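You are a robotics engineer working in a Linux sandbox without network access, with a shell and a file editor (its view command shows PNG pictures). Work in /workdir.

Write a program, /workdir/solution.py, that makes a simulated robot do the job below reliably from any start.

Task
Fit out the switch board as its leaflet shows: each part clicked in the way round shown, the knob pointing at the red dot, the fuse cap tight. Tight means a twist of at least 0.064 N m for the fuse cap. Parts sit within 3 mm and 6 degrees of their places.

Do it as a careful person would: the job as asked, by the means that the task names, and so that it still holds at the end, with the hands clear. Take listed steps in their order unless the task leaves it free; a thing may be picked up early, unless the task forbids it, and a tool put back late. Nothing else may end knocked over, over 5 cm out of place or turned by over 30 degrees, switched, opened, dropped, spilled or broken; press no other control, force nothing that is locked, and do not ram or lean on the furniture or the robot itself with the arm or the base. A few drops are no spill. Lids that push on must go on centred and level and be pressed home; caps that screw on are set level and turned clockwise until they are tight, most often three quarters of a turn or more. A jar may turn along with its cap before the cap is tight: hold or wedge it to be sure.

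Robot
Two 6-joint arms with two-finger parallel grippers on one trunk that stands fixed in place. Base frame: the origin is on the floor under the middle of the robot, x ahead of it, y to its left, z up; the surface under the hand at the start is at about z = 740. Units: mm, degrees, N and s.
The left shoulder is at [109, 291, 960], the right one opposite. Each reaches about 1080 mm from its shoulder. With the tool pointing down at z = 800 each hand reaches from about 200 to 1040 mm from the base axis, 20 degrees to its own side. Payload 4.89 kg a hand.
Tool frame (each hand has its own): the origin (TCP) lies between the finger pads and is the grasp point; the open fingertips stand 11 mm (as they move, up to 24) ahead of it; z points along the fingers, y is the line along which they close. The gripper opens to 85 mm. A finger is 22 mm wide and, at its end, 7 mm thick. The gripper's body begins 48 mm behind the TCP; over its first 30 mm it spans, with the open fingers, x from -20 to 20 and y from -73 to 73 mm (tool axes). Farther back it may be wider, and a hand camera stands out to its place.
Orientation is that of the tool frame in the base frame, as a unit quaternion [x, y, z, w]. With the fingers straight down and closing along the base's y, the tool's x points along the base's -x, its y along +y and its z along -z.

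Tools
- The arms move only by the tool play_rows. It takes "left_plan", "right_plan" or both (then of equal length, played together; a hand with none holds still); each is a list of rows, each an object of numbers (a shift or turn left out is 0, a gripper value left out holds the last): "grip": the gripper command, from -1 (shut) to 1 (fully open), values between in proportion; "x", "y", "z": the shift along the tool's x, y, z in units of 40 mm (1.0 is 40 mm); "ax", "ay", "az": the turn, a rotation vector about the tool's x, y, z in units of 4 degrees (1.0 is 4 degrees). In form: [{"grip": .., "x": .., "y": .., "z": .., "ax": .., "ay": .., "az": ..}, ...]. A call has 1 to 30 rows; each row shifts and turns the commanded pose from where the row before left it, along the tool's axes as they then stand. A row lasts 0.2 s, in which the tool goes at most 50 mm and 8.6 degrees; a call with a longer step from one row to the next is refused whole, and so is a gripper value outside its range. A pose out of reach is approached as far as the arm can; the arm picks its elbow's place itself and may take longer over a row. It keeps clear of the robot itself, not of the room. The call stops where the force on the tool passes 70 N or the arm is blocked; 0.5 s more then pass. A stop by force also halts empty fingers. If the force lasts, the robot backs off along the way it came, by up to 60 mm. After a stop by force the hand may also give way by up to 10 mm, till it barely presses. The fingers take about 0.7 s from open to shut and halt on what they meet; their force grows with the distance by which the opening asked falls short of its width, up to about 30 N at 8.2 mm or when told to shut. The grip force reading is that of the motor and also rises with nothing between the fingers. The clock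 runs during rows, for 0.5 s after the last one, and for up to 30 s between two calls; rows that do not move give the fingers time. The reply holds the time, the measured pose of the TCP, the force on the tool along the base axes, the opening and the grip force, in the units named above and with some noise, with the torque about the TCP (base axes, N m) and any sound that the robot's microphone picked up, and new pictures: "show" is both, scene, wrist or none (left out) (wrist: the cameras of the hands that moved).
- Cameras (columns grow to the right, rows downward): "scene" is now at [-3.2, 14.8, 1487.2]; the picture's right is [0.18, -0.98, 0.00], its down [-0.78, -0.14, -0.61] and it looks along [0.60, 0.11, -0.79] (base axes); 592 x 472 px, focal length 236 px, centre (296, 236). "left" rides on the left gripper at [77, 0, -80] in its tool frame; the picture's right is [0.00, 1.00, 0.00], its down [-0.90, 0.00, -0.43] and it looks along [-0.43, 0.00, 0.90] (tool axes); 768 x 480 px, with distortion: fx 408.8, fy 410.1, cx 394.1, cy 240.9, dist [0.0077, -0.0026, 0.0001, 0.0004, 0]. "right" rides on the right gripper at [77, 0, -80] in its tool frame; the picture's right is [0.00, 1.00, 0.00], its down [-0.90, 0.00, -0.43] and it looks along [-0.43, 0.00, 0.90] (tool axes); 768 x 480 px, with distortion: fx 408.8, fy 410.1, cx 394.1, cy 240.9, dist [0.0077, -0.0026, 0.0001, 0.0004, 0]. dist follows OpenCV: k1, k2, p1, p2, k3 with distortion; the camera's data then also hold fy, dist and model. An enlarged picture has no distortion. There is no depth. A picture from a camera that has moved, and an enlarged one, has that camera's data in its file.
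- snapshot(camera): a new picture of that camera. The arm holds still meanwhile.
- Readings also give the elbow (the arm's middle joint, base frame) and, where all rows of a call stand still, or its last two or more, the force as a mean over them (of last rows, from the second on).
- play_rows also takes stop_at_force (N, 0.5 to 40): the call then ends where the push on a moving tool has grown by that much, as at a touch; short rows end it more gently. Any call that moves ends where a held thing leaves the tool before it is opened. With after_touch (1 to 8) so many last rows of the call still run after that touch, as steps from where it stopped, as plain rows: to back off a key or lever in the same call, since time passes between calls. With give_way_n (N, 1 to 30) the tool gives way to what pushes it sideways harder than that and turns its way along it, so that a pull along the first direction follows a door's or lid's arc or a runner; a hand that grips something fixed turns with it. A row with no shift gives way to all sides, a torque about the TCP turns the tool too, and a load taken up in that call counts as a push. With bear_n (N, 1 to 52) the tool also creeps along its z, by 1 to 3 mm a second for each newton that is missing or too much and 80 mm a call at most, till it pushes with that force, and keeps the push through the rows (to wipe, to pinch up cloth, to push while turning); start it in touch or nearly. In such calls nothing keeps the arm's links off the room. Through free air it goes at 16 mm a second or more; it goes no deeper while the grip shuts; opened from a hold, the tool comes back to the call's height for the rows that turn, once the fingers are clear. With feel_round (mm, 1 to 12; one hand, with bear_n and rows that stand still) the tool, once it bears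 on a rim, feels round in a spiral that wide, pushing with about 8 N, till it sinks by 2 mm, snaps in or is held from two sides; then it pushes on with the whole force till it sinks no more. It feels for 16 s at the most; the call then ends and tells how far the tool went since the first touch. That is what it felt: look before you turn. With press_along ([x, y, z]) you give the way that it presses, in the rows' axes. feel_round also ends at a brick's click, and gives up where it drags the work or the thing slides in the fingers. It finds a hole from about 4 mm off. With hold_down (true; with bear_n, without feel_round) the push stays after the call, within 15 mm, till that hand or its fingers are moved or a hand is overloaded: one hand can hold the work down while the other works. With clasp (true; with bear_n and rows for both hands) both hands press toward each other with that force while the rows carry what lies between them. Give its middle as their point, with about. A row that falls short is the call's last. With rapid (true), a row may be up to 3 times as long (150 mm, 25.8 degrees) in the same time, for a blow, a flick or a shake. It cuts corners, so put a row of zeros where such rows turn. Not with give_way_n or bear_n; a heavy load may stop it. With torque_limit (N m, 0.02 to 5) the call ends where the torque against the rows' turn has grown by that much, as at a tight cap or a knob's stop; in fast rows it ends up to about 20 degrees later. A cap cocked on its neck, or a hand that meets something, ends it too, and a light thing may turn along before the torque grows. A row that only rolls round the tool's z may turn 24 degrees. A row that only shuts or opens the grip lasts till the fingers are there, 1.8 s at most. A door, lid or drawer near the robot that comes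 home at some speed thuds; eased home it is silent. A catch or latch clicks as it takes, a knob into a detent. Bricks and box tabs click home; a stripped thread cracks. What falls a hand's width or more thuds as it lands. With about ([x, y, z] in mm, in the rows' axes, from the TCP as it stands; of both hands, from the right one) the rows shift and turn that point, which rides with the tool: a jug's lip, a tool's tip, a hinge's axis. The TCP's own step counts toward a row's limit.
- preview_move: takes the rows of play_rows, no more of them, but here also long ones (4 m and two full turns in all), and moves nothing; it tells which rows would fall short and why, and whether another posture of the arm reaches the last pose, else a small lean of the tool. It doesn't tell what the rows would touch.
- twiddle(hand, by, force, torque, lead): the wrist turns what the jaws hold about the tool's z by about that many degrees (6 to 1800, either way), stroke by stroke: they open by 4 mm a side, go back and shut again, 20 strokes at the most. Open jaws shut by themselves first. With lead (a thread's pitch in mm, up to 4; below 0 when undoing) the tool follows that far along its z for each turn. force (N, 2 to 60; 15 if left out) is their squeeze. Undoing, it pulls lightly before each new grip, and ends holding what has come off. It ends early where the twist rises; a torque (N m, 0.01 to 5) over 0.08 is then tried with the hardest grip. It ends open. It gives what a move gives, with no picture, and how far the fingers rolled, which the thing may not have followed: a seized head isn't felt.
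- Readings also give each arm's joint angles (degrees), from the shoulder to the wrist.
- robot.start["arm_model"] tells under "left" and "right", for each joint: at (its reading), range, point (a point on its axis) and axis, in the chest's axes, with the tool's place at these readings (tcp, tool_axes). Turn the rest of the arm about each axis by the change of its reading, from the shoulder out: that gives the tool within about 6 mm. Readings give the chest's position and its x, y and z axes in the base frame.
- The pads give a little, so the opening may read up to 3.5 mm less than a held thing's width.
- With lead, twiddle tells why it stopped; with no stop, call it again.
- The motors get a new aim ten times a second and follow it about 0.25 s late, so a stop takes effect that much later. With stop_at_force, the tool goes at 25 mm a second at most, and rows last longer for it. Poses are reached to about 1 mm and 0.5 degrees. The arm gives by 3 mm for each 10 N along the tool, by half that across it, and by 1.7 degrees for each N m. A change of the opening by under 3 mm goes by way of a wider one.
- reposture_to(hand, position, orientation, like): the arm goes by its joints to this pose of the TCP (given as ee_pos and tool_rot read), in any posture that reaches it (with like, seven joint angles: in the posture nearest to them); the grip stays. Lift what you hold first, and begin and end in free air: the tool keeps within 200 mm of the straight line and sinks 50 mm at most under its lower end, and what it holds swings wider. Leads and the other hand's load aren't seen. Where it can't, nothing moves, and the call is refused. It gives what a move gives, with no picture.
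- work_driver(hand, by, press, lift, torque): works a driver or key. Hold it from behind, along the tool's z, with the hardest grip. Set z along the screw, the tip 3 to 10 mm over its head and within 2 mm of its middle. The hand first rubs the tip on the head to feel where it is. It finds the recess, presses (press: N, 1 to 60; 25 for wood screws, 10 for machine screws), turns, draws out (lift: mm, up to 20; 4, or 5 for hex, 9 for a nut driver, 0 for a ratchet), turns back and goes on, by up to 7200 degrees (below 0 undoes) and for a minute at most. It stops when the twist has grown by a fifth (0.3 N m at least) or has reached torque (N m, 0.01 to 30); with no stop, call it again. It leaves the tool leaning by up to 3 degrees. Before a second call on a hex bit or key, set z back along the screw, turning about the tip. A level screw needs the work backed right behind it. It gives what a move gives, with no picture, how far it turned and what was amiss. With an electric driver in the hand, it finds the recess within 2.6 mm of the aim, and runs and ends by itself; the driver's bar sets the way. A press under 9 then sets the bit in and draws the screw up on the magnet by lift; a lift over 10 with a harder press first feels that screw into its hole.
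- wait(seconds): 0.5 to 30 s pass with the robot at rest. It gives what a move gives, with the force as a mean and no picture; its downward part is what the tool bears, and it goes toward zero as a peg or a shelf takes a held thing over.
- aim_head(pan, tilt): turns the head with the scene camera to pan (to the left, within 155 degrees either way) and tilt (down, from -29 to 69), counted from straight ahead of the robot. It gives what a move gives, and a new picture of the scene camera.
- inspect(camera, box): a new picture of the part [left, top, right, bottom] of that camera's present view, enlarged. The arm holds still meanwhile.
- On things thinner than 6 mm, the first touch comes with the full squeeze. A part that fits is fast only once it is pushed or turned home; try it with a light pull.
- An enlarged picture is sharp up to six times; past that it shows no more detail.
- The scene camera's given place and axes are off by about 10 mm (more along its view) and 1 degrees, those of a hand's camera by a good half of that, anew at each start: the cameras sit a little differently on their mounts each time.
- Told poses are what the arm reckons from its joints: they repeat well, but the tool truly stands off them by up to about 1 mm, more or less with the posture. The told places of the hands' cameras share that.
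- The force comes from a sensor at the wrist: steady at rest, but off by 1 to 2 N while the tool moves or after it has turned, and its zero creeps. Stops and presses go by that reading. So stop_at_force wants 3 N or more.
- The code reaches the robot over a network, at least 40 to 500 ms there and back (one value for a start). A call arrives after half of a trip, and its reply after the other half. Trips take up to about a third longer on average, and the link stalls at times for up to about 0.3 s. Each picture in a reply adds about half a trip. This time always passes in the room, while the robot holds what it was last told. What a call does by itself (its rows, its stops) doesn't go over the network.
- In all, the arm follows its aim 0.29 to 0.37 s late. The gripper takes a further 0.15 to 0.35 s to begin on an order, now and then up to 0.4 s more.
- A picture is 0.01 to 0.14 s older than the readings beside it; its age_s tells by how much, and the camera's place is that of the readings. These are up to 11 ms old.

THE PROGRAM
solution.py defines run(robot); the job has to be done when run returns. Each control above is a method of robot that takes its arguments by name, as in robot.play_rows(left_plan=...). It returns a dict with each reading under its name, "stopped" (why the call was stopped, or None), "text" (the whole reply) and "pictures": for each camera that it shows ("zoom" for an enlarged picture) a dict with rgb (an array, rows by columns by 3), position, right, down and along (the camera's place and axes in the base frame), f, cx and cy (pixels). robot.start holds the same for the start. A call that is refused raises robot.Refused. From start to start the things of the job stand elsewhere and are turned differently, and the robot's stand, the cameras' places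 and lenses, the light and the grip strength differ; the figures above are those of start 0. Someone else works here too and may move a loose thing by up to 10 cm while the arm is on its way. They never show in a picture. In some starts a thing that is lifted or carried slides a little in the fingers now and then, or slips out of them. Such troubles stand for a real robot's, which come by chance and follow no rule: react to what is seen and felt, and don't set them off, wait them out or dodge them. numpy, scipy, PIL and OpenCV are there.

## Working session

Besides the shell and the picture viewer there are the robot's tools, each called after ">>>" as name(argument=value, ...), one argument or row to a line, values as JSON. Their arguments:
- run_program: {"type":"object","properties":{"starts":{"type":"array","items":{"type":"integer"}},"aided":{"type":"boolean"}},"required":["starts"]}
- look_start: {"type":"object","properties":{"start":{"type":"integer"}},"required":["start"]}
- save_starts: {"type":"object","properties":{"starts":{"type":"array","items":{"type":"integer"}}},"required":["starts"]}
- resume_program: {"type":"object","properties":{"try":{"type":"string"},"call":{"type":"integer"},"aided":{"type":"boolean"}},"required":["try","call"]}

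Start 0 reads:
time_s: 0.0
left_ee_pos: [537.8, 456.9, 1071.0]
left_tool_rot: [0.0, 1.0, 0.0, 0.0]
left_contact_force: [0.0, 0.0, 0.0]
left_ft_torque: [0.0, 0.0, 0.0]
left_opening: 85.0
left_finger_force: 0.0
left_joint angles: [-20.6, -3.4, 0.0, 103.9, 100.5, 90.0, -20.6]
left_elbow: [39.1, 404.1, 1384.1]
right_ee_pos: [557.6, -58.4, 1088.4]
right_tool_rot: [0.0, 1.0, 0.0, 0.0]
right_contact_force: [0.0, 0.0, 0.0]
right_ft_torque: [0.0, 0.0, 0.0]
right_opening: 85.0
right_finger_force: 0.0
right_joint angles: [23.4, 15.0, 0.0, 80.8, 95.9, 90.0, 23.4]
right_elbow: [158.0, -370.0, 1369.8]
chest position: [-0.1, -0.1, 960.1]
chest axes: [[1.0, 0.0, 0.0], [0.0, 1.0, 0.0], [0.0, 0.0, 1.0]]
head pan, tilt: [10.1, 52.2]
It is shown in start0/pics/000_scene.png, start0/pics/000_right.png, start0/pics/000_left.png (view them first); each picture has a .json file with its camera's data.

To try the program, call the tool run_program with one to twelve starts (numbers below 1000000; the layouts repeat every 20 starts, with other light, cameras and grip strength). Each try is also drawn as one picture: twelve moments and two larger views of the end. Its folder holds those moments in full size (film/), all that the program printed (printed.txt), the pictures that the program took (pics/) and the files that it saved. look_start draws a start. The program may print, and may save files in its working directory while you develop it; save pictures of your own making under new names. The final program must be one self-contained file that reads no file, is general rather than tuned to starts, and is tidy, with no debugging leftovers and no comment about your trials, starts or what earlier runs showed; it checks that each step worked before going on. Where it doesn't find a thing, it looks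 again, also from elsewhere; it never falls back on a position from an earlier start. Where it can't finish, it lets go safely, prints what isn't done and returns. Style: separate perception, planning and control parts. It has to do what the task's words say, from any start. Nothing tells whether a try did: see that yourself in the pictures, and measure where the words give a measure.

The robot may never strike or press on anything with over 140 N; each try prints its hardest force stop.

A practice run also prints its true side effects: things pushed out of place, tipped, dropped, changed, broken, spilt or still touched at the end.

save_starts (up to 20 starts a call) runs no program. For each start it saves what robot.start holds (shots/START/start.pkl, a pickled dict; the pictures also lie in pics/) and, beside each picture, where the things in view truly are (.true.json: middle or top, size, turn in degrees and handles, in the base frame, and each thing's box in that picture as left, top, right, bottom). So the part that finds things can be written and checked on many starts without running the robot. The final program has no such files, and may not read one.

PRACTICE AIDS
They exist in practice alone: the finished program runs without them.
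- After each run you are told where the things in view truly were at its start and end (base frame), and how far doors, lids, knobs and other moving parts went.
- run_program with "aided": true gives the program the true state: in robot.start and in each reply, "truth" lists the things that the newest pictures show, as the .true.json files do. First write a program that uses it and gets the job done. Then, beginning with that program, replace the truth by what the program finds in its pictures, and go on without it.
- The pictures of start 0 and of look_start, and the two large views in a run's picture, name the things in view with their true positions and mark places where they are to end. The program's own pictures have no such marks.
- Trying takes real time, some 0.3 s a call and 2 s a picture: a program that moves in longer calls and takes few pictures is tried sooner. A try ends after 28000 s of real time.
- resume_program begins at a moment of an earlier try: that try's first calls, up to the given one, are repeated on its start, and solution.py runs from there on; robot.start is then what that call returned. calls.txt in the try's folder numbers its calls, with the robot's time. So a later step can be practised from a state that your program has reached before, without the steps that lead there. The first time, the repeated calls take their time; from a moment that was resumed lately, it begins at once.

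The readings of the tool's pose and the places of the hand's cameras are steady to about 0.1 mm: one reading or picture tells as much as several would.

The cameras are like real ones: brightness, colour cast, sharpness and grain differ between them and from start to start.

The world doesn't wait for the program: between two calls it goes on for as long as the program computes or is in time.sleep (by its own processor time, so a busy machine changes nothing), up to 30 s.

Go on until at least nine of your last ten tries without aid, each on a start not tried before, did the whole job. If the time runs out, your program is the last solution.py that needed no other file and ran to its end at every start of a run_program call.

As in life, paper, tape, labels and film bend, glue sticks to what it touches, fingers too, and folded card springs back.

```bash
cd /workdir; ls -laR . | head -50; cat start0/pics/*.json; nproc; free -g; python3 -c "import cv2, scipy, numpy; print(cv2.__version__, scipy.__version__, numpy.__version__)"; pip list 2>/dev/null
```

```text
.:
total 16
drwxr-xr-x  4 agent agent 4096 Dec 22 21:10 .
drwxr-xr-x 22 root  root  4096 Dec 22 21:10 ..
drwxr-xr-x  2 agent agent 4096 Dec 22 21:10 pics
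drwxr-xr-x  3 agent agent 4096 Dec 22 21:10 start0

./pics:
total 8
drwxr-xr-x 2 agent agent 4096 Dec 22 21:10 .
drwxr-xr-x 4 agent agent 4096 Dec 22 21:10 ..

./start0:
total 12
drwxr-xr-x 3 agent agent 4096 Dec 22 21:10 .
drwxr-xr-x 4 agent agent 4096 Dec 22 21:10 ..
drwxr-xr-x 2 agent agent 4096 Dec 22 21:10 pics

./start0/pics:
total 1408
drwxr-xr-x 2 agent agent   4096 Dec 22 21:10 .
drwxr-xr-x 3 agent agent   4096 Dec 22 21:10 ..
-rw-r--r-- 1 agent agent    270 Jan  1  1970 000_left.json
-rw-r--r-- 1 agent agent 455407 Jan  1  1970 000_left.png
-rw-r--r-- 1 agent agent    269 Jan  1  1970 000_right.json
-rw-r--r-- 1 agent agent 506924 Jan  1  1970 000_right.png
-rw-r--r-- 1 agent agent    193 Jan  1  1970 000_scene.json
-rw-r--r-- 1 agent agent 453286 Jan  1  1970 000_scene.png
{"position": [461.2, 456.4, 1151.0], "right": [-0.0002, 1.0, -0.0002], "down": [0.9026, 0.0002, 0.4303], "along": [0.4303, -0.0, -0.9026], "f": 408.8, "cx": 394.1, "cy": 240.9, "fy": 410.1, "dist": [0.0077, -0.0026, 0.0001, 0.0004, 0], "model": "radial", "age_s": 0.037}{"position": [480.3, -58.3, 1167.1], "right": [-0.0003, 1.0, -0.0005], "down": [0.9028, 0.0005, 0.43], "along": [0.43, -0.0003, -0.9028], "f": 408.8, "cx": 394.1, "cy": 240.9, "fy": 410.1, "dist": [0.0077, -0.0026, 0.0001, 0.0004, 0], "model": "radial", "age_s": 0.034}{"position": [-3.2, 14.8, 1487.2], "right": [0.1758, -0.9844, 0.0], "down": [-0.7782, -0.139, -0.6124], "along": [0.6029, 0.1077, -0.7905], "f": 235.5, "cx": 296.0, "cy": 236.0, "age_s": 0.021}2
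               total        used        free      shared  buff/cache   available
Mem:               3           0           3           0           0           3
Swap:              0           0           0
4.12.0 1.16.1 2.3.5
```

View /workdir/start0/pics/000_scene.png

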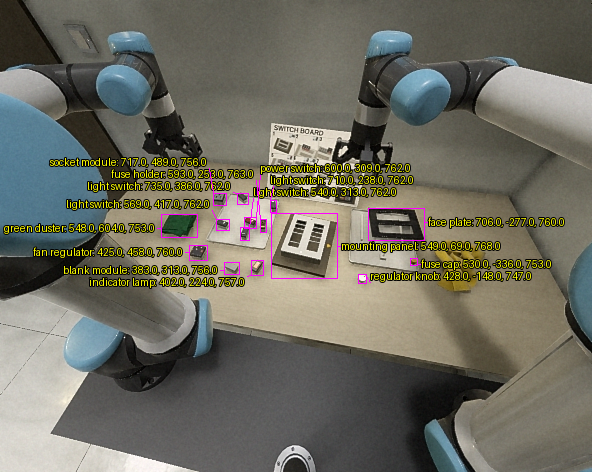

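View /workdir/start0/pics/000_right.png

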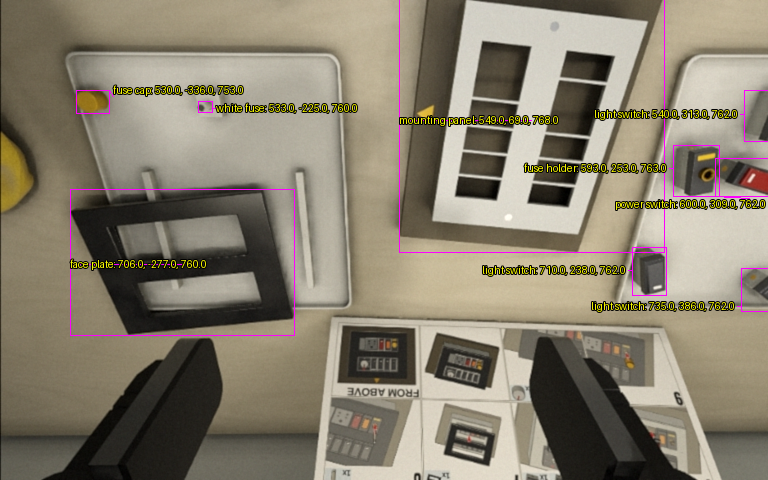

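View /workdir/start0/pics/000_left.png

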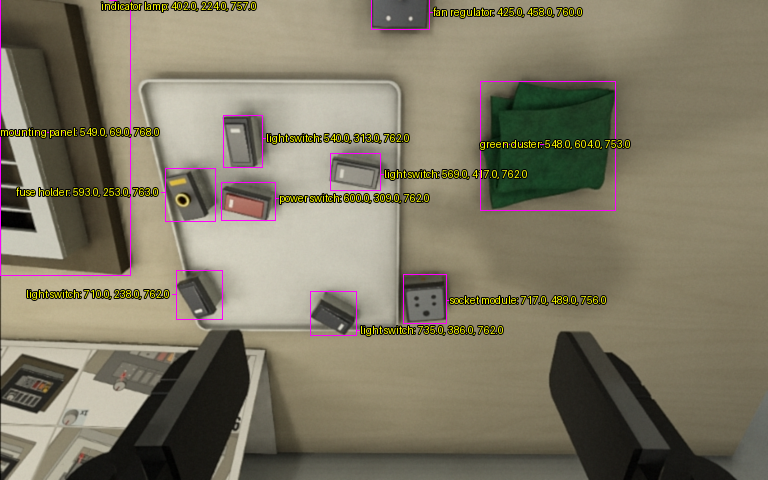

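>>> save_starts(
  starts=[0,1,2,3,4,5,6,7,8,9,10,11,12,13,14,15,16,17,18,19],
)

```text
shots/0: start.pkl, pics/000_scene.true.json, pics/000_right.true.json, pics/000_left.true.json
shots/1: start.pkl, pics/000_scene.true.json, pics/000_right.true.json, pics/000_left.true.json
shots/2: start.pkl, pics/000_scene.true.json, pics/000_right.true.json, pics/000_left.true.json
shots/3: start.pkl, pics/000_scene.true.json, pics/000_right.true.json, pics/000_left.true.json
shots/4: start.pkl, pics/000_scene.true.json, pics/000_right.true.json, pics/000_left.true.json
shots/5: start.pkl, pics/000_scene.true.json, pics/000_right.true.json, pics/000_left.true.json
shots/6: start.pkl, pics/000_scene.true.json, pics/000_right.true.json, pics/000_left.true.json
shots/7: start.pkl, pics/000_scene.true.json, pics/000_right.true.json, pics/000_left.true.json
shots/8: start.pkl, pics/000_scene.true.json, pics/000_right.true.json, pics/000_left.true.json
shots/9: start.pkl, pics/000_scene.true.json, pics/000_right.true.json, pics/000_left.true.json
shots/10: start.pkl, pics/000_scene.true.json, pics/000_right.true.json, pics/000_left.true.json
shots/11: start.pkl, pics/000_scene.true.json, pics/000_right.true.json, pics/000_left.true.json
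shots/12: start.pkl, pics/000_scene.true.json, pics/000_right.true.json, pics/000_left.true.json
shots/13: start.pkl, pics/000_scene.true.json, pics/000_right.true.json, pics/000_left.true.json
shots/14: start.pkl, pics/000_scene.true.json, pics/000_right.true.json, pics/000_left.true.json
shots/15: start.pkl, pics/000_scene.true.json, pics/000_right.true.json, pics/000_left.true.json
shots/16: start.pkl, pics/000_scene.true.json, pics/000_right.true.json, pics/000_left.true.json
shots/17: start.pkl, pics/000_scene.true.json, pics/000_right.true.json, pics/000_left.true.json
shots/18: start.pkl, pics/000_scene.true.json, pics/000_right.true.json, pics/000_left.true.json
shots/19: start.pkl, pics/000_scene.true.json, pics/000_right.true.json, pics/000_left.true.json
```

```bash
cd /workdir; ls -R shots/0; cat shots/0/pics/000_scene.true.json; echo; python3 -c "
import pickle
d=pickle.load(open('shots/0/start.pkl','rb'))
for k,v in d.items():
    if k=='pictures':
        for c,p in v.items():
            print(c,{a:(b if a!='rgb' else b.shape) for a,b in p.items()})
    else: print(k,v)
"
```

```text
shots/0:
pics
start.pkl

shots/0/pics:
000_left.json
000_left.png
000_left.true.json
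000_right.json
000_right.png
000_right.true.json
000_scene.json
000_scene.png
000_scene.true.json
{"time_s": 0.0, "things": [{"name": "mounting panel", "centre": [549.0, 69.0, 768.0], "size": [260.0, 200.0, 57.0], "yaw": 174.0, "tilt": 0, "foot_top_z": [740.0, 797.0], "box": [271, 213, 337, 278]}, {"name": "white fuse", "centre": [533.0, -225.0, 760.0], "size": [6.0, 6.0, 32.0], "yaw": -90.0, "tilt": 0, "foot_top_z": [744.0, 776.0]}, {"name": "light switch", "centre": [569.0, 417.0, 762.0], "size": [22.0, 45.0, 36.0], "yaw": -11.0, "tilt": 0, "foot_top_z": [744.0, 780.0], "box": [216, 219, 229, 230]}, {"name": "light switch", "centre": [540.0, 313.0, 762.0], "size": [22.0, 45.0, 36.0], "yaw": -90.0, "tilt": 0, "foot_top_z": [744.0, 780.0], "box": [240, 227, 249, 240]}, {"name": "light switch", "centre": [735.0, 386.0, 762.0], "size": [22.0, 45.0, 36.0], "yaw": 146.0, "tilt": 0, "foot_top_z": [744.0, 780.0], "box": [237, 193, 248, 204]}, {"name": "light switch", "centre": [710.0, 238.0, 762.0], "size": [22.0, 45.0, 36.0], "yaw": 107.0, "tilt": 0, "foot_top_z": [744.0, 780.0], "box": [270, 200, 276, 212]}, {"name": "fan regulator", "centre": [425.0, 458.0, 760.0], "size": [45.0, 45.0, 41.0], "yaw": 179.0, "tilt": 0, "foot_top_z": [740.0, 781.0], "box": [189, 245, 207, 260]}, {"name": "fuse holder", "centre": [593.0, 253.0, 763.0], "size": [22.0, 45.0, 38.0], "yaw": -78.0, "tilt": 0, "foot_top_z": [744.0, 782.0], "box": [260, 219, 266, 232]}, {"name": "indicator lamp", "centre": [402.0, 224.0, 757.0], "size": [22.0, 45.0, 34.0], "yaw": 73.0, "tilt": 0, "foot_top_z": [740.0, 774.0], "box": [251, 260, 263, 275]}, {"name": "power switch", "centre": [600.0, 309.0, 762.0], "size": [22.0, 45.0, 36.0], "yaw": -15.0, "tilt": 0, "foot_top_z": [744.0, 780.0], "box": [244, 217, 256, 228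]}, {"name": "socket module", "centre": [717.0, 489.0, 756.0], "size": [45.0, 45.0, 32.0], "yaw": -84.0, "tilt": 0, "foot_top_z": [740.0, 772.0], "box": [213, 193, 226, 205]}, {"name": "blank module", "centre": [383.0, 313.0, 756.0], "size": [22.0, 45.0, 32.0], "yaw": 165.0, "tilt": 0, "foot_top_z": [740.0, 772.0], "box": [224, 262, 239, 274]}, {"name": "fuse cap", "centre": [530.0, -336.0, 753.0], "size": [19.0, 19.0, 18.0], "yaw": -171.0, "tilt": 0, "foot_top_z": [744.0, 762.0], "box": [410, 258, 417, 265]}, {"name": "face plate", "centre": [706.0, -277.0, 760.0], "size": [200.0, 160.0, 9.0], "yaw": -84.0, "tilt": 1, "foot_top_z": [754.0, 766.0], "box": [368, 208, 424, 240]}, {"name": "regulator knob", "centre": [428.0, -148.0, 747.0], "size": [27.0, 27.0, 15.0], "yaw": -143.0, "tilt": 0, "foot_top_z": [740.0, 755.0], "box": [358, 274, 366, 283]}, {"name": "green duster", "centre": [548.0, 604.0, 753.0], "corners": [[496.0, 651.0, 752.0], [502.0, 544.0, 746.0], [612.0, 556.0, 746.0], [588.0, 658.0, 754.0]], "top_z": 772.0, "own_corners": [[502.0, 544.0, 746.0], [515.0, 552.0, 753.0], [489.0, 569.0, 747.0], [545.0, 537.0, 753.0]], "lies_open": 0.29, "box": [161, 214, 197, 237]}]}
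stopped None
text time_s: 0.0
left_ee_pos: [537.8, 456.9, 1071.0]
left_tool_rot: [0.0, 1.0, 0.0, 0.0]
left_contact_force: [0.0, 0.0, 0.0]
left_ft_torque: [0.0, 0.0, 0.0]
left_opening: 85.0
left_finger_force: 0.0
left_joint angles: [-20.6, -3.4, 0.0, 103.9, 100.5, 90.0, -20.6]
left_elbow: [39.1, 404.1, 1384.1]
right_ee_pos: [557.6, -58.4, 1088.4]
right_tool_rot: [0.0, 1.0, 0.0, 0.0]
right_contact_force: [0.0, 0.0, 0.0]
right_ft_torque: [0.0, 0.0, 0.0]
right_opening: 85.0
right_finger_force: 0.0
right_joint angles: [23.4, 15.0, 0.0, 80.8, 95.9, 90.0, 23.4]
right_elbow: [158.0, -370.0, 1369.8]
chest position: [-0.1, -0.1, 960.1]
chest axes: [[1.0, 0.0, 0.0], [0.0, 1.0, 0.0], [0.0, 0.0, 1.0]]
head pan, tilt: [10.1, 52.2]
time_s 0.0
left_ee_pos [537.8, 456.9, 1071.0]
left_tool_rot [0.0, 1.0, 0.0, 0.0]
left_contact_force [0.0, 0.0, 0.0]
left_ft_torque [0.0, 0.0, 0.0]
left_opening 85.0
left_finger_force 0.0
left_joint angles [-20.6, -3.4, 0.0, 103.9, 100.5, 90.0, -20.6]
left_elbow [39.1, 404.1, 1384.1]
right_ee_pos [557.6, -58.4, 1088.4]
right_tool_rot [0.0, 1.0, 0.0, 0.0]
right_contact_force [0.0, 0.0, 0.0]
right_ft_torque [0.0, 0.0, 0.0]
right_opening 85.0
right_finger_force 0.0
right_joint angles [23.4, 15.0, 0.0, 80.8, 95.9, 90.0, 23.4]
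right_elbow [158.0, -370.0, 1369.8]
chest position [-0.1, -0.1, 960.1]
chest axes [[1.0, 0.0, 0.0], [0.0, 1.0, 0.0], [0.0, 0.0, 1.0]]
head pan, tilt [10.1, 52.2]
scene {'position': array([  -3.2,   14.8, 1487.2]), 'right': array([ 0.1758, -0.9844,  0.    ]), 'down': array([-0.7782, -0.139 , -0.6124]), 'along': array([ 0.6029,  0.1077, -0.7905]), 'f': 235.5, 'cx': 296.0, 'cy': 236.0, 'age_s': 0.021, 'rgb': (472, 592, 3)}
right {'position': array([ 480.3,  -58.3, 1167.1]), 'right': array([-3.e-04,  1.e+00, -5.e-04]), 'down': array([9.028e-01, 5.000e-04, 4.300e-01]), 'along': array([ 4.300e-01, -3.000e-04, -9.028e-01]), 'f': 408.8, 'cx': 394.1, 'cy': 240.9, 'fy': 410.1, 'dist': array([ 0.0077, -0.0026,  0.0001,  0.0004,  0.    ]), 'model': 'radial', 'age_s': 0.034, 'rgb': (480, 768, 3)}
left {'position': array([ 461.2,  456.4, 1151. ]), 'right': array([-2.e-04,  1.e+00, -2.e-04]), 'down': array([9.026e-01, 2.000e-04, 4.303e-01]), 'along': array([ 0.4303, -0.    , -0.9026]), 'f': 408.8, 'cx': 394.1, 'cy': 240.9, 'fy': 410.1, 'dist': array([ 0.0077, -0.0026,  0.0001,  0.0004,  0.    ]), 'model': 'radial', 'age_s': 0.037, 'rgb': (480, 768, 3)}
arm_model {'left': {'at': [-20.62, -3.43, 0.0, 103.9, 100.49, 90.02, -20.61], 'range': [[-170.0, 170.0], [-95.0, 112.0], [0.0, 0.0], [2.0, 164.0], [-66.0, 273.0], [-170.0, 170.0], [-175.0, 175.0]], 'point': [[60.0, 420.0, 0.0], [108.6, 290.8, 0.0], [108.6, 290.8, 0.0], [38.7, 404.5, 424.2], [399.5, 540.3, 353.0], [444.2, 421.4, 353.0], [537.8, 456.7, 253.0]], 'axis': [[0.0, 0.0, -1.0], [-0.3522, 0.9359, 0.0], [0.0, 0.0, 0.0], [-0.3522, 0.9359, 0.0], [0.3522, -0.9359, 0.0], [0.9359, 0.3522, 0.0003], [-0.0001, -0.0005, 1.0]], 'slides': [False, False, False, False, False, False, False], 'tcp': [537.8, 456.8, 111.0], 'tool_axes': [[-1.0, -0.0003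, -0.0001], [-0.0003, 1.0, 0.0005], [0.0001, 0.0005, -1.0]]}, 'right': {'at': [23.44, 15.05, 0.0, 80.82, 95.88, 90.01, 23.43], 'range': [[-170.0, 170.0], [-95.0, 112.0], [0.0, 0.0], [2.0, 164.0], [-66.0, 273.0], [-170.0, 170.0], [-175.0, 175.0]], 'point': [[60.0, -420.0, 0.0], [5.1, -293.4, 0.0], [5.1, -293.4, 0.0], [158.4, -369.7, 410.4], [516.2, -214.6, 370.4], [465.7, -98.1, 370.4], [557.5, -58.3, 270.4]], 'axis': [[0.0, 0.0, 1.0], [-0.3978, 0.9175, 0.0], [0.0, 0.0, 0.0], [-0.3978, 0.9175, 0.0], [0.3978, -0.9175, 0.0], [-0.9175, -0.3978, -0.0003], [0.0003, 0.0, -1.0]], 'slides': [False, False, False, False, False, False, False], 'tcp': [557.5, -58.3, 128.3], 'tool_axes': [[-1.0, -0.0002, -0.0003], [-0.0002, 1.0, 0.0], [0.0003, 0.0, -1.0]]}}
```

```bash
cd /workdir; mkdir -p dev; cat > dev/sum.py <<'E'
import json,pickle,numpy as np,cv2
for s in range(20):
    d=pickle.load(open(f'shots/{s}/start.pkl','rb'))
    print('---',s,d['left_ee_pos'],d['right_ee_pos'],d['head pan, tilt'],d['chest position'],[ (round(d['pictures'][c]['f']),d['pictures'][c]['rgb'].shape) for c in d['pictures']])
    seen={}
    for c in ['scene','left','right']:
        for t in json.load(open(f'shots/{s}/pics/000_{c}.true.json'))['things']:
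            seen[(t['name'],tuple(t.get('centre',t.get('top',[]))))]=t
    for t in seen.values():
        print('  ',t['name'],[int(x) for x in t.get('centre',[])],[int(x) for x in t.get('size',[])],t.get('yaw'),t.get('tilt'),t.get('foot_top_z'))
ims=[pickle.load(open(f'shots/{s}/start.pkl','rb'))['pictures']['scene']['rgb'] for s in range(20)]
for k in range(2):
    rows=[np.hstack([cv2.resize(im[100:330,110:520],None,fx=1.9,fy=1.9,interpolation=cv2.INTER_CUBIC) for im in ims[k*10+r*2:k*10+r*2+2]]) for r in range(5)]
    cv2.imwrite(f'dev/scenes{k}.png',np.vstack(rows)[:,:,::-1])
E
python3 dev/sum.py > dev/sum.txt; head -110 dev/sum.txt; grep -- --- dev/sum.txt
```

```text
--- 0 [537.8, 456.9, 1071.0] [557.6, -58.4, 1088.4] [10.1, 52.2] [-0.1, -0.1, 960.1] [(236, (472, 592, 3)), (409, (480, 768, 3)), (409, (480, 768, 3))]
   mounting panel [549, 69, 768] [260, 200, 57] 174.0 0 [740.0, 797.0]
   white fuse [533, -225, 760] [6, 6, 32] -90.0 0 [744.0, 776.0]
   light switch [569, 417, 762] [22, 45, 36] -11.0 0 [744.0, 780.0]
   light switch [540, 313, 762] [22, 45, 36] -90.0 0 [744.0, 780.0]
   light switch [735, 386, 762] [22, 45, 36] 146.0 0 [744.0, 780.0]
   light switch [710, 238, 762] [22, 45, 36] 107.0 0 [744.0, 780.0]
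   fan regulator [425, 458, 760] [45, 45, 41] 179.0 0 [740.0, 781.0]
   fuse holder [593, 253, 763] [22, 45, 38] -78.0 0 [744.0, 782.0]
   indicator lamp [402, 224, 757] [22, 45, 34] 73.0 0 [740.0, 774.0]
   power switch [600, 309, 762] [22, 45, 36] -15.0 0 [744.0, 780.0]
   socket module [717, 489, 756] [45, 45, 32] -84.0 0 [740.0, 772.0]
   blank module [383, 313, 756] [22, 45, 32] 165.0 0 [740.0, 772.0]
   fuse cap [530, -336, 753] [19, 19, 18] -171.0 0 [744.0, 762.0]
   face plate [706, -277, 760] [200, 160, 9] -84.0 1 [754.0, 766.0]
   regulator knob [428, -148, 747] [27, 27, 15] -143.0 0 [740.0, 755.0]
   green duster [548, 604, 753] [] None None None
--- 1 [647.3, 330.7, 1063.4] [573.0, -159.2, 1053.0] [2.8, 51.8] [0.1, -0.0, 960.1] [(276, (472, 592, 3)), (409, (480, 768, 3)), (409, (480, 768, 3))]
   mounting panel [677, 6, 768] [260, 200, 57] -93.0 0 [740.0, 797.0]
   white fuse [583, -275, 760] [6, 6, 32] -90.0 0 [744.0, 776.0]
   light switch [395, 264, 758] [22, 45, 36] -169.0 0 [740.0, 776.0]
   light switch [590, 263, 762] [22, 45, 36] -90.0 0 [744.0, 780.0]
   light switch [674, 317, 762] [22, 45, 36] -90.0 0 [744.0, 780.0]
   light switch [661, 217, 762] [22, 45, 36] -19.0 0 [744.0, 780.0]
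   fan regulator [791, 377, 764] [45, 45, 41] -7.0 0 [744.0, 785.0]
   fuse holder [509, 139, 759] [22, 45, 38] -76.0 0 [740.0, 778.0]
   indicator lamp [612, 445, 757] [22, 45, 34] -98.0 0 [740.0, 774.0]
   power switch [739, 302, 762] [22, 45, 36] 100.0 0 [744.0, 780.0]
   socket module [584, 349, 760] [45, 45, 32] 71.0 0 [744.0, 776.0]
   blank module [461, 268, 756] [22, 45, 32] 67.0 0 [740.0, 772.0]
   fuse cap [564, -310, 753] [19, 19, 18] -166.0 0 [744.0, 762.0]
   face plate [718, -275, 760] [200, 160, 9] -90.0 0 [756.0, 765.0]
   regulator knob [446, -124, 747] [27, 27, 15] 41.0 0 [740.0, 755.0]
   white parts tray [678, 290, 747] [240, 280, 14] -90.0 0 [740.0, 754.0]
--- 2 [650.4, 409.0, 1076.7] [559.2, -36.9, 1003.0] [4.2, 53.5] [0.1, 0.1, 960.1] [(224, (472, 592, 3)), (409, (480, 768, 3)), (409, (480, 768, 3))]
   mounting panel [629, 22, 768] [260, 200, 57] -178.0 0 [740.0, 797.0]
   white fuse [520, -230, 760] [6, 6, 32] -91.0 0 [744.0, 776.0]
   light switch [421, 457, 758] [22, 45, 36] -70.0 0 [740.0, 776.0]
   light switch [557, 311, 762] [22, 45, 36] -90.0 0 [744.0, 780.0]
   light switch [647, 366, 762] [22, 45, 36] -20.0 0 [744.0, 780.0]
   light switch [624, 260, 762] [22, 45, 36] -90.0 0 [744.0, 780.0]
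   fan regulator [516, 494, 760] [45, 45, 41] -70.0 0 [740.0, 781.0]
   fuse holder [359, 233, 759] [22, 45, 38] 102.0 0 [740.0, 778.0]
   indicator lamp [641, 527, 757] [22, 45, 34] -82.0 0 [740.0, 774.0]
   power switch [624, 313, 762] [22, 45, 36] -90.0 0 [744.0, 780.0]
   socket module [707, 177, 756] [45, 45, 32] 19.0 0 [740.0, 772.0]
   blank module [558, 176, 756] [22, 45, 32] -65.0 0 [740.0, 772.0]
   fuse cap [501, -268, 753] [19, 19, 18] 158.0 0 [744.0, 762.0]
   face plate [697, -295, 760] [200, 160, 9] 2.0 1 [753.0, 766.0]
   regulator knob [505, -135, 751] [27, 27, 15] -17.0 0 [744.0, 759.0]
   white parts tray [615, -232, 749] [250, 280, 18] -91.0 0 [740.0, 758.0]
--- 3 [705.5, 351.8, 1039.8] [538.8, -154.8, 1069.3] [7.1, 38.5] [0.1, -0.0, 960.0] [(240, (472, 592, 3)), (409, (480, 768, 3)), (409, (480, 768, 3))]
   mounting panel [705, 11, 768] [260, 200, 57] -90.0 0 [740.0, 797.0]
   white fuse [579, -285, 760] [6, 6, 32] -84.0 0 [744.0, 776.0]
   light switch [654, 447, 758] [22, 45, 36] 135.0 0 [740.0, 776.0]
   light switch [571, 260, 762] [22, 45, 36] -76.0 0 [744.0, 780.0]
   light switch [674, 317, 762] [22, 45, 36] -90.0 0 [744.0, 780.0]
   light switch [668, 193, 762] [22, 45, 36] -112.0 0 [744.0, 780.0]
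   fan regulator [918, 296, 760] [45, 45, 41] -49.0 0 [740.0, 781.0]
   fuse holder [574, 325, 763] [22, 45, 38] -173.0 0 [744.0, 782.0]
   indicator lamp [411, 366, 757] [22, 45, 34] -163.0 0 [740.0, 774.0]
   power switch [684, 243, 762] [22, 45, 36] 114.0 0 [744.0, 780.0]
   socket module [551, -38, 756] [45, 45, 32] 74.0 0 [740.0, 772.0]
   blank module [511, 269, 756] [22, 45, 32] -4.0 0 [740.0, 772.0]
   fuse cap [552, -340, 753] [19, 19, 18] 53.0 0 [744.0, 762.0]
   face plate [743, -327, 760] [200, 160, 9] 160.0 2 [752.0, 768.0]
   regulator knob [483, -237, 747] [27, 27, 15] -54.0 0 [740.0, 755.0]
   white parts tray [678, 290, 747] [240, 280, 14] -90.0 0 [740.0, 754.0]
--- 4 [659.0, 307.0, 1091.2] [720.5, -287.4, 999.1] [-9.0, 38.1] [0.3, 0.0, 959.9] [(258, (472, 592, 3)), (409, (480, 768, 3)), (409, (480, 768, 3))]
   mounting panel [764, -45, 768] [260, 200, 57] -85.0 0 [740.0, 797.0]
   white fuse [633, -325, 760] [6, 6, 32] -90.0 0 [744.0, 776.0]
   light switch [604, 314, 762] [22, 45, 36] -5.0 0 [744.0, 780.0]
   light switch [530, 221, 758] [22, 45, 36] -82.0 0 [740.0, 776.0]
   light switch [724, 267, 762] [22, 45, 36] -90.0 0 [744.0, 780.0]
   light switch [705, 159, 762] [22, 45, 36] -108.0 0 [744.0, 780.0]
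   fan regulator [526, 124, 760] [45, 45, 41] 79.0 0 [740.0, 781.0]
   fuse holder [820, 150, 763] [22, 45, 38] 112.0 0 [744.0, 782.0]
   indicator lamp [919, 215, 757] [22, 45, 34] 51.0 0 [740.0, 774.0]
   power switch [748, 222, 762] [22, 45, 36] -78.0 0 [744.0, 780.0]
   socket module [591, 55, 756] [45, 45, 32] -76.0 0 [740.0, 772.0]
   blank module [637, 202, 760] [22, 45, 32] 74.0 0 [744.0, 776.0]
   fuse cap [544, -430, 749] [19, 19, 18] -92.0 0 [740.0, 758.0]
   face plate [768, -325, 760] [200, 160, 9] -90.0 0 [756.0, 765.0]
   regulator knob [539, -186, 747] [27, 27, 15] -100.0 0 [740.0, 755.0]
   white parts tray [728, -325, 749] [250, 280, 18] -90.0 0 [740.0, 758.0]
--- 5 [670.7, 408.7, 1049.7] [549.4, -110.1, 1086.1] [1.2, 49.0] [0.0, 0.1, 960.0] [(231, (472, 592, 3)), (409, (480, 768, 3)), (409, (480, 768, 3))]
   mounting panel [694, 26, 768] [260, 200, 57] -179.0 0 [740.0, 797.0]
   white fuse [583, -275, 760] [6, 6, 32] -90.0 0 [744.0, 776.0]
   light switch [606, 358, 762] [22, 45, 36] 107.0 0 [744.0, 780.0]
   light switch [590, 263, 762] [22, 45, 36] -90.0 0 [744.0, 780.0]
   light switch [670, 281, 762] [22, 45, 36] 98.0 0 [744.0, 780.0]
   light switch [713, 201, 762] [22, 45, 36] 47.0 0 [744.0, 780.0]
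   fan regulator [899, 289, 760] [45, 45, 41] 16.0 0 [740.0, 781.0]
   fuse holder [457, 354, 759] [22, 45, 38] 157.0 0 [740.0, 778.0]
   indicator lamp [522, 471, 757] [22, 45, 34] -163.0 0 [740.0, 774.0]
   power switch [784, 263, 762] [22, 45, 36] 145.0 0 [744.0, 780.0]
   socket module [481, 174, 756] [45, 45, 32] -68.0 0 [740.0, 772.0]
   blank module [687, 343, 760] [22, 45, 32] 25.0 0 [744.0, 776.0]
   fuse cap [477, -282, 749] [19, 19, 18] 24.0 0 [740.0, 758.0]
   face plate [716, -301, 760] [200, 160, 9] -111.0 0 [756.0, 765.0]
   regulator knob [541, -118, 747] [27, 27, 15] -5.0 0 [740.0, 755.0]
   white parts tray [678, 290, 747] [240, 280, 14] -90.0 0 [740.0, 754.0]
--- 6 [559.7, 464.4, 1025.2] [548.7, -115.6, 1072.3] [8.1, 51.6] [-0.2, -0.1, 959.9] [(282, (472, 592, 3)), (409, (480, 768, 3)), (409, (480, 768, 3))]
   mounting panel [640, 63, 768] [260, 200, 57] -88.0 0 [740.0, 797.0]
   white fuse [530, -215, 760] [6, 6, 32] -96.0 0 [744.0, 776.0]
   light switch [518, 424, 762] [22, 45, 36] -177.0 0 [744.0, 780.0]
   light switch [540, 313, 762] [22, 45, 36] -90.0 0 [744.0, 780.0]
   light switch [624, 367, 762] [22, 45, 36] -90.0 0 [744.0, 780.0]
   light switch [624, 260, 762] [22, 45, 36] -90.0 0 [744.0, 780.0]
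   fan regulator [710, 385, 764] [45, 45, 41] -90.0 0 [744.0, 785.0]
--- 0 [537.8, 456.9, 1071.0] [557.6, -58.4, 1088.4] [10.1, 52.2] [-0.1, -0.1, 960.1] [(236, (472, 592, 3)), (409, (480, 768, 3)), (409, (480, 768, 3))]
--- 1 [647.3, 330.7, 1063.4] [573.0, -159.2, 1053.0] [2.8, 51.8] [0.1, -0.0, 960.1] [(276, (472, 592, 3)), (409, (480, 768, 3)), (409, (480, 768, 3))]
--- 2 [650.4, 409.0, 1076.7] [559.2, -36.9, 1003.0] [4.2, 53.5] [0.1, 0.1, 960.1] [(224, (472, 592, 3)), (409, (480, 768, 3)), (409, (480, 768, 3))]
--- 3 [705.5, 351.8, 1039.8] [538.8, -154.8, 1069.3] [7.1, 38.5] [0.1, -0.0, 960.0] [(240, (472, 592, 3)), (409, (480, 768, 3)), (409, (480, 768, 3))]
--- 4 [659.0, 307.0, 1091.2] [720.5, -287.4, 999.1] [-9.0, 38.1] [0.3, 0.0, 959.9] [(258, (472, 592, 3)), (409, (480, 768, 3)), (409, (480, 768, 3))]
--- 5 [670.7, 408.7, 1049.7] [549.4, -110.1, 1086.1] [1.2, 49.0] [0.0, 0.1, 960.0] [(231, (472, 592, 3)), (409, (480, 768, 3)), (409, (480, 768, 3))]
--- 6 [559.7, 464.4, 1025.2] [548.7, -115.6, 1072.3] [8.1, 51.6] [-0.2, -0.1, 959.9] [(282, (472, 592, 3)), (409, (480, 768, 3)), (409, (480, 768, 3))]
--- 7 [507.9, 329.6, 1000.3] [546.4, -125.6, 1034.3] [2.7, 49.1] [0.3, 0.0, 960.0] [(268, (472, 592, 3)), (409, (480, 768, 3)), (409, (480, 768, 3))]
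--- 8 [533.3, 365.0, 1008.8] [649.4, -124.3, 1017.2] [1.3, 49.3] [-0.1, 0.0, 960.1] [(307, (472, 592, 3)), (409, (480, 768, 3)), (409, (480, 768, 3))]
--- 9 [649.7, 284.2, 1025.2] [654.3, -285.7, 1070.5] [-5.9, 53.7] [0.1, -0.1, 959.9] [(269, (472, 592, 3)), (409, (480, 768, 3)), (409, (480, 768, 3))]
--- 10 [566.4, 346.9, 1058.8] [672.1, -196.9, 1025.4] [5.3, 45.7] [-0.1, -0.1, 959.8] [(295, (472, 592, 3)), (409, (480, 768, 3)), (409, (480, 768, 3))]
--- 11 [628.1, 502.0, 1016.3] [641.9, -82.4, 994.9] [-0.5, 51.1] [0.1, 0.0, 960.0] [(274, (472, 592, 3)), (409, (480, 768, 3)), (409, (480, 768, 3))]
--- 12 [616.9, 462.0, 1016.2] [553.1, -92.6, 1077.4] [4.7, 50.6] [0.1, 0.0, 959.9] [(242, (472, 592, 3)), (409, (480, 768, 3)), (409, (480, 768, 3))]
--- 13 [550.3, 366.0, 1010.9] [555.3, -77.8, 1091.1] [3.1, 52.5] [-0.0, -0.1, 960.0] [(235, (472, 592, 3)), (409, (480, 768, 3)), (409, (480, 768, 3))]
--- 14 [698.8, 378.7, 1011.0] [502.5, -248.3, 1056.9] [-0.7, 49.2] [0.0, 0.2, 959.9] [(246, (472, 592, 3)), (409, (480, 768, 3)), (409, (480, 768, 3))]
--- 15 [654.9, 292.5, 1031.9] [520.2, -209.1, 1048.4] [7.0, 48.3] [0.0, 0.0, 960.0] [(242, (472, 592, 3)), (409, (480, 768, 3)), (409, (480, 768, 3))]
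--- 16 [538.9, 352.6, 989.4] [675.8, -279.5, 1038.4] [-3.1, 42.8] [0.2, 0.1, 960.0] [(301, (472, 592, 3)), (409, (480, 768, 3)), (409, (480, 768, 3))]
--- 17 [559.6, 522.7, 1000.5] [559.7, -33.8, 994.1] [8.2, 47.2] [-0.0, 0.1, 959.9] [(226, (472, 592, 3)), (409, (480, 768, 3)), (409, (480, 768, 3))]
--- 18 [549.6, 340.9, 1055.7] [597.3, -48.4, 1008.5] [7.1, 54.6] [-0.0, 0.0, 960.0] [(258, (472, 592, 3)), (409, (480, 768, 3)), (409, (480, 768, 3))]
--- 19 [585.6, 525.1, 1060.4] [545.3, -129.3, 1045.8] [10.9, 49.0] [0.0, 0.2, 960.1] [(233, (472, 592, 3)), (409, (480, 768, 3)), (409, (480, 768, 3))]
```

View /workdir/dev/scenes0.png

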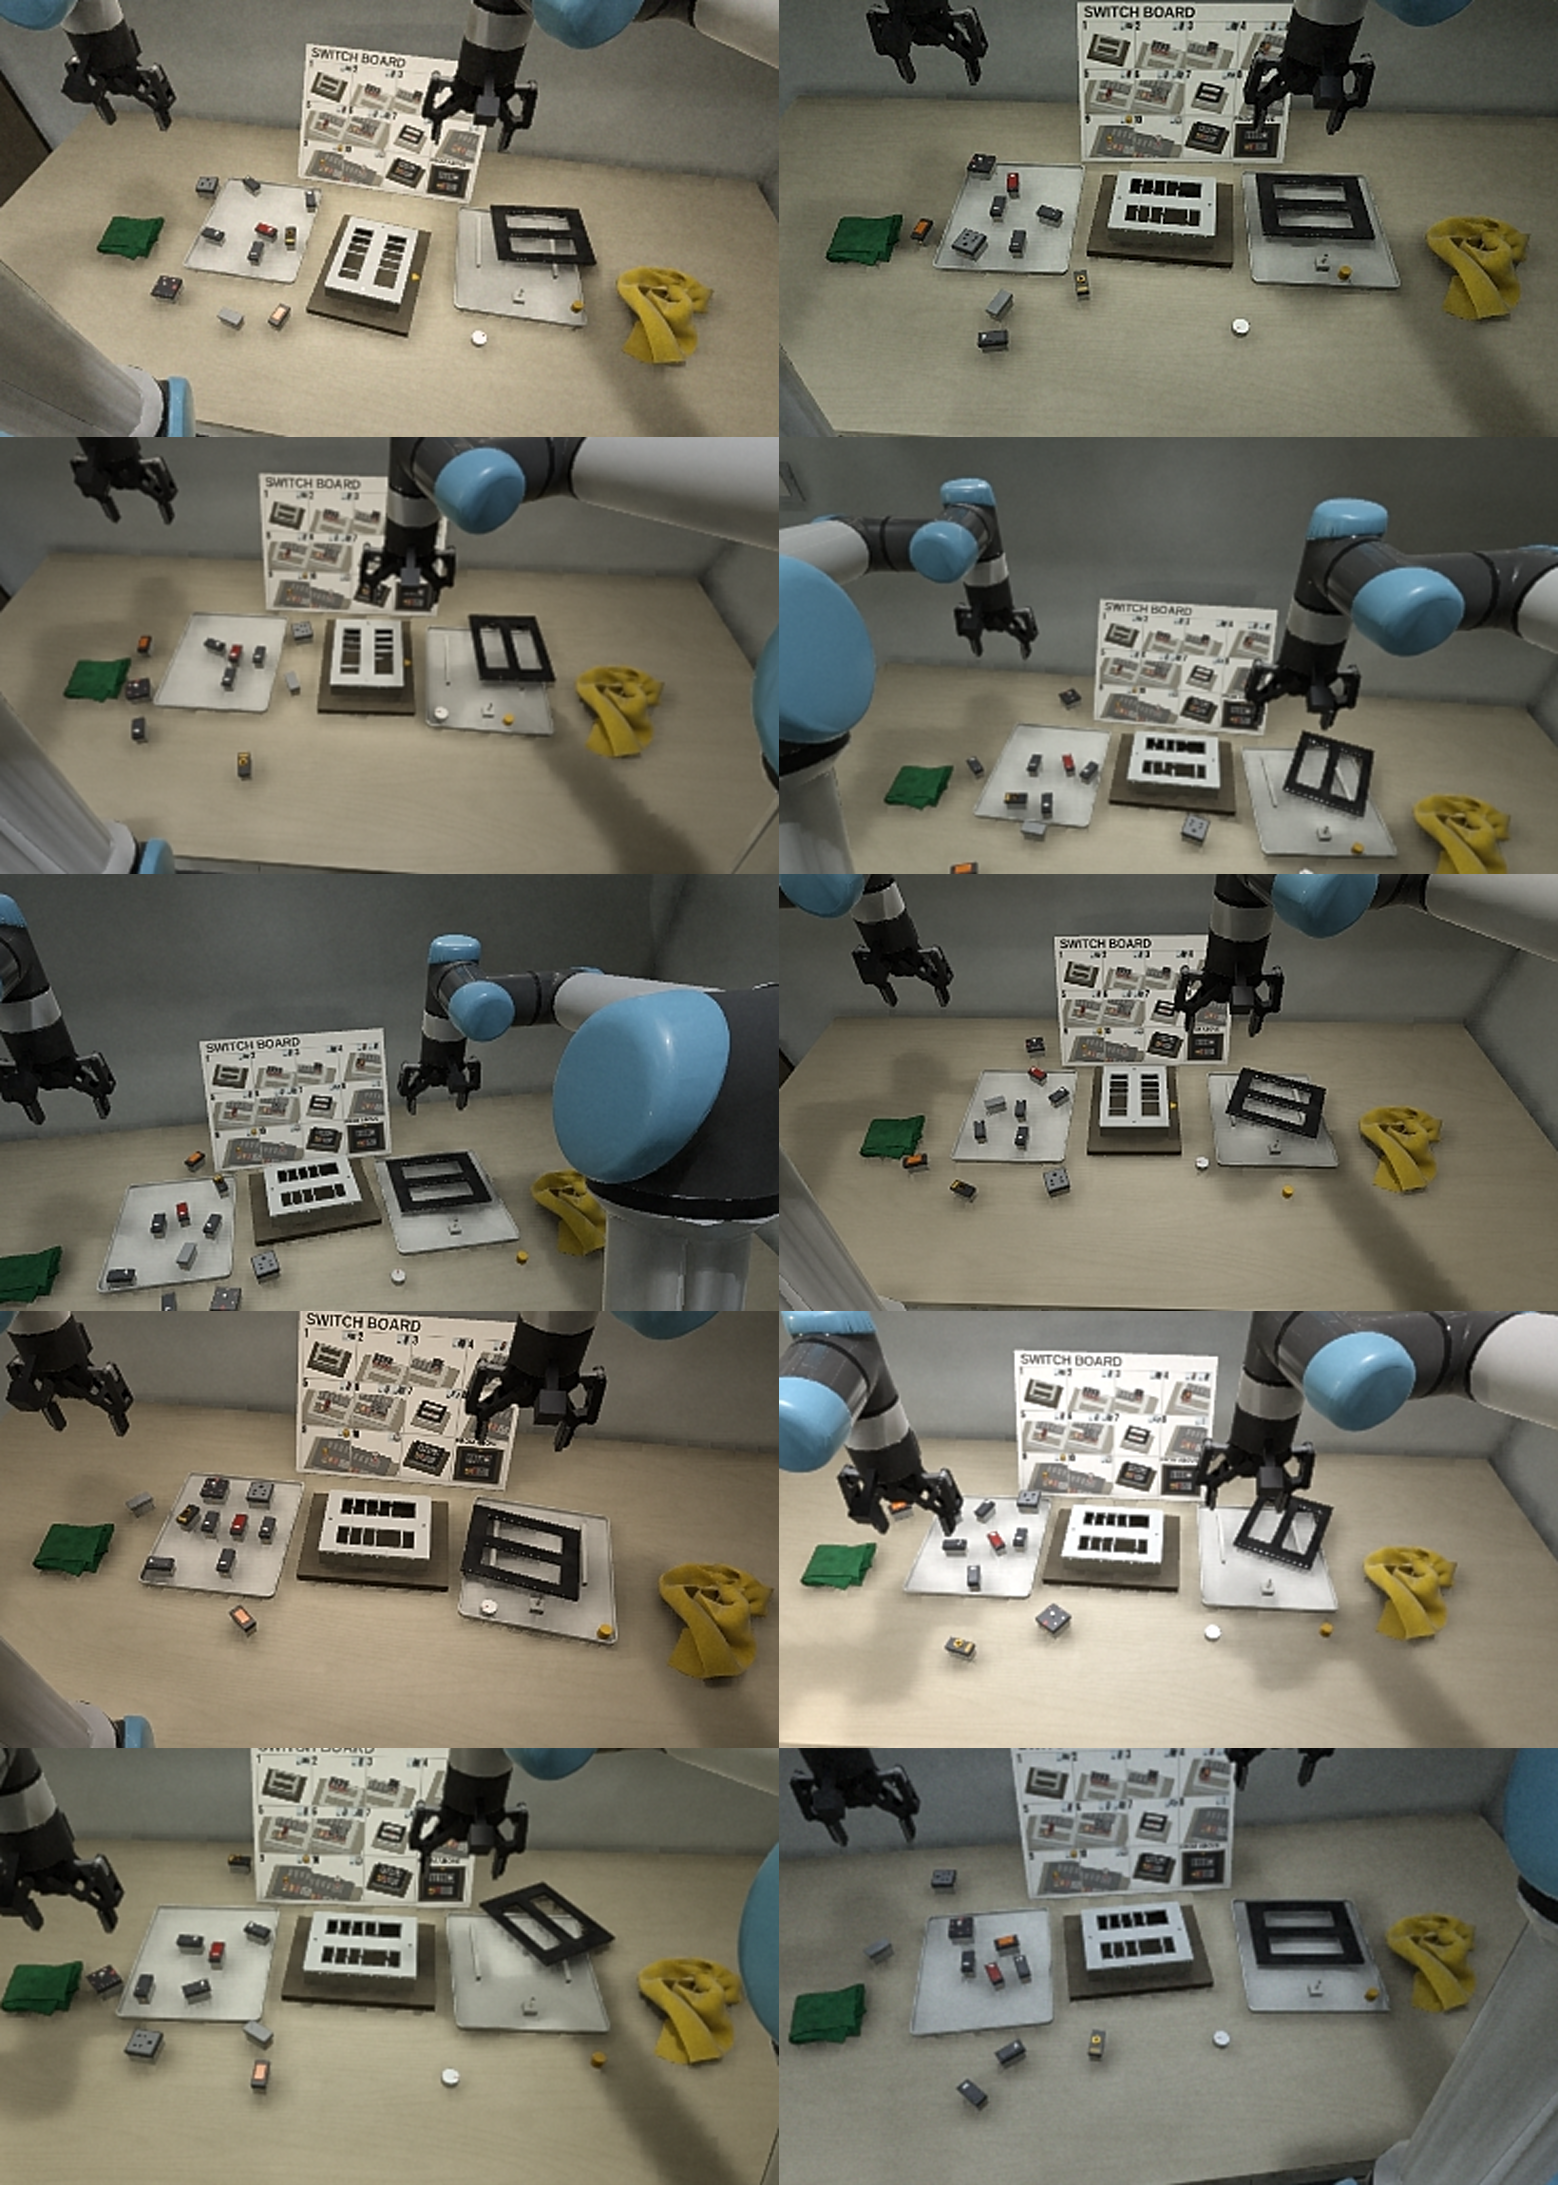

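```bash
cd /workdir; grep -E "mounting|face plate" dev/sum.txt | paste - - | awk '{print NR-1,$0}' | sed 's/\[260, 200, 57\]//; s/\[200, 160, 9\]//; s/\[740.0, 797.0\]//'; grep -vE "^---" dev/sum.txt | sed 's/ \[.*//' | sort | uniq -c; grep -vE "^---|face plate|None" dev/sum.txt | grep -vE "\.0 0 \[" ; python3 - <<'E'
import re,numpy as np,collections
D=collections.defaultdict(list)
for l in open('/workdir/dev/sum.txt'):
    m=re.match(r'\s+([a-z ]+) \[(-?\d+), (-?\d+), (\d+)\]',l)
    if m: D[m[1]].append([int(m[2]),int(m[3]),int(m[4])])
for k,v in D.items(): v=np.array(v); print(k,v.min(0),v.max(0))
E
cat > solution.py <<'E'
import numpy as np, pickle
from scipy.spatial.transform import Rotation as Rot
def rows_to(p0,R0,p1,R1,grip=None):
    rv=(R0.inv()*R1).as_rotvec()
    n=max(1,int(np.ceil(max(np.linalg.norm(p1-p0)/45,np.degrees(np.linalg.norm(rv))/8))))
    rows=[];R=R0
    for i in range(n):
        d=R.inv().apply((p1-p0)/n)/40; a=np.degrees(rv)/n/4
        rows.append(dict(x=d[0],y=d[1],z=d[2],ax=a[0],ay=a[1],az=a[2]))
        R=R*Rot.from_rotvec(rv/n)
    return [{k:float(v) for k,v in r.items()} for r in rows]
def run(robot):
    s=robot.start
    print([m for m in dir(robot) if not m.startswith('_')])
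    p=np.array(s['right_ee_pos']);R=Rot.from_quat(s['right_tool_rot'])
    r=robot.play_rows(right_plan=rows_to(p,R,np.array([520,-380,1050.]),R))
    print(r['text'])
    r=robot.aim_head(pan=2,tilt=33)
    print(r['text'])
    pic=r['pictures']['scene']
    t=[t for t in s['truth'] if 'fuse'==t['name'][-4:]][0]
    c=np.array([t['centre'][0]+330,t['centre'][1]+275,890.])-pic['position']
    u=pic['cx']+pic['f']*c@pic['right']/(c@pic['along']);v=pic['cy']+pic['f']*c@pic['down']/(c@pic['along'])
    r=robot.inspect(camera='scene',box=[int(u-65),int(v-52),int(u+65),int(v+52)])
    print(r['text'],{k:v for k,v in r['pictures']['zoom'].items() if k!='rgb'},r['pictures']['zoom']['rgb'].shape, r.keys())
E
```

```text
0    mounting panel [549, 69, 768]  174.0 0 	   face plate [706, -277, 760]  -84.0 1 [754.0, 766.0]
1    mounting panel [677, 6, 768]  -93.0 0 	   face plate [718, -275, 760]  -90.0 0 [756.0, 765.0]
2    mounting panel [629, 22, 768]  -178.0 0 	   face plate [697, -295, 760]  2.0 1 [753.0, 766.0]
3    mounting panel [705, 11, 768]  -90.0 0 	   face plate [743, -327, 760]  160.0 2 [752.0, 768.0]
4    mounting panel [764, -45, 768]  -85.0 0 	   face plate [768, -325, 760]  -90.0 0 [756.0, 765.0]
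5    mounting panel [694, 26, 768]  -179.0 0 	   face plate [716, -301, 760]  -111.0 0 [756.0, 765.0]
6    mounting panel [640, 63, 768]  -88.0 0 	   face plate [644, -197, 757]  -98.0 5 [744.0, 770.0]
7    mounting panel [724, 70, 768]  -92.0 0 	   face plate [802, -281, 760]  -24.0 1 [753.0, 767.0]
8    mounting panel [732, 7, 768]  -93.0 0 	   face plate [842, -334, 760]  -150.0 4 [747.0, 773.0]
9    mounting panel [634, -88, 768]  -89.0 0 	   face plate [636, -413, 760]  -97.0 0 [756.0, 765.0]
10    mounting panel [778, 73, 768]  -91.0 0 	   face plate [820, -228, 760]  -90.0 0 [756.0, 765.0]
11    mounting panel [531, 18, 768]  -172.0 0 	   face plate [643, -288, 760]  -89.0 0 [756.0, 765.0]
12    mounting panel [714, 56, 768]  -94.0 0 	   face plate [788, -274, 760]  91.0 1 [754.0, 766.0]
13    mounting panel [622, 55, 768]  -91.0 0 	   face plate [724, -311, 760]  -99.0 1 [754.0, 767.0]
14    mounting panel [736, -74, 768]  -1.0 0 	   face plate [795, -386, 760]  -77.0 2 [752.0, 768.0]
15    mounting panel [631, 62, 768]  -161.0 0 	   face plate [818, -225, 760]  -90.0 0 [756.0, 765.0]
16    mounting panel [757, 5, 768]  20.0 0 	   face plate [818, -275, 760]  -90.0 0 [756.0, 765.0]
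17    mounting panel [756, 107, 768]  -84.0 0 	   face plate [787, -227, 760]  15.0 1 [753.0, 766.0]
18    mounting panel [628, 60, 768]  -90.0 0 	   face plate [668, -225, 760]  -90.0 0 [756.0, 765.0]
19    mounting panel [666, 50, 768]  -92.0 0 	   face plate [718, -225, 760]  -90.0 0 [756.0, 765.0]
     20    blank module
     20    face plate
     20    fan regulator
     20    fuse cap
     20    fuse holder
      8    green duster
     20    indicator lamp
     80    light switch
     20    mounting panel
     20    power switch
     20    regulator knob
     20    socket module
      1    switch board leaflet
     18    white fuse
     13    white parts tray
   light switch [533, 442, 751] [22, 45, 36] 86.0 86 [739.0, 763.0]
   indicator lamp [724, 81, 751] [22, 45, 34] 107.0 86 [739.0, 763.0]
   light switch [493, 308, 751] [22, 45, 36] 43.0 86 [739.0, 763.0]
mounting panel [531 -88 768] [778 107 768]
white fuse [ 520 -325  760] [ 685 -175  760]
light switch [362 120 751] [805 491 762]
fan regulator [386  86 760] [987 526 764]
fuse holder [359 -74 759] [995 494 763]
indicator lamp [402  81 751] [919 552 761]
power switch [590 169 762] [795 363 762]
socket module [456 -50 756] [873 493 760]
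blank module [383 166 756] [1028  519  760]
fuse cap [ 325 -492  749] [699 -93 753]
face plate [ 636 -413  757] [ 842 -197  760]
regulator knob [ 421 -237  747] [592 -61 751]
green duster [548 454 753] [648 654 753]
white parts tray [ 615 -325  747] [780 340 749]
switch board leaflet [882 -18 873] [882 -18 873]
```

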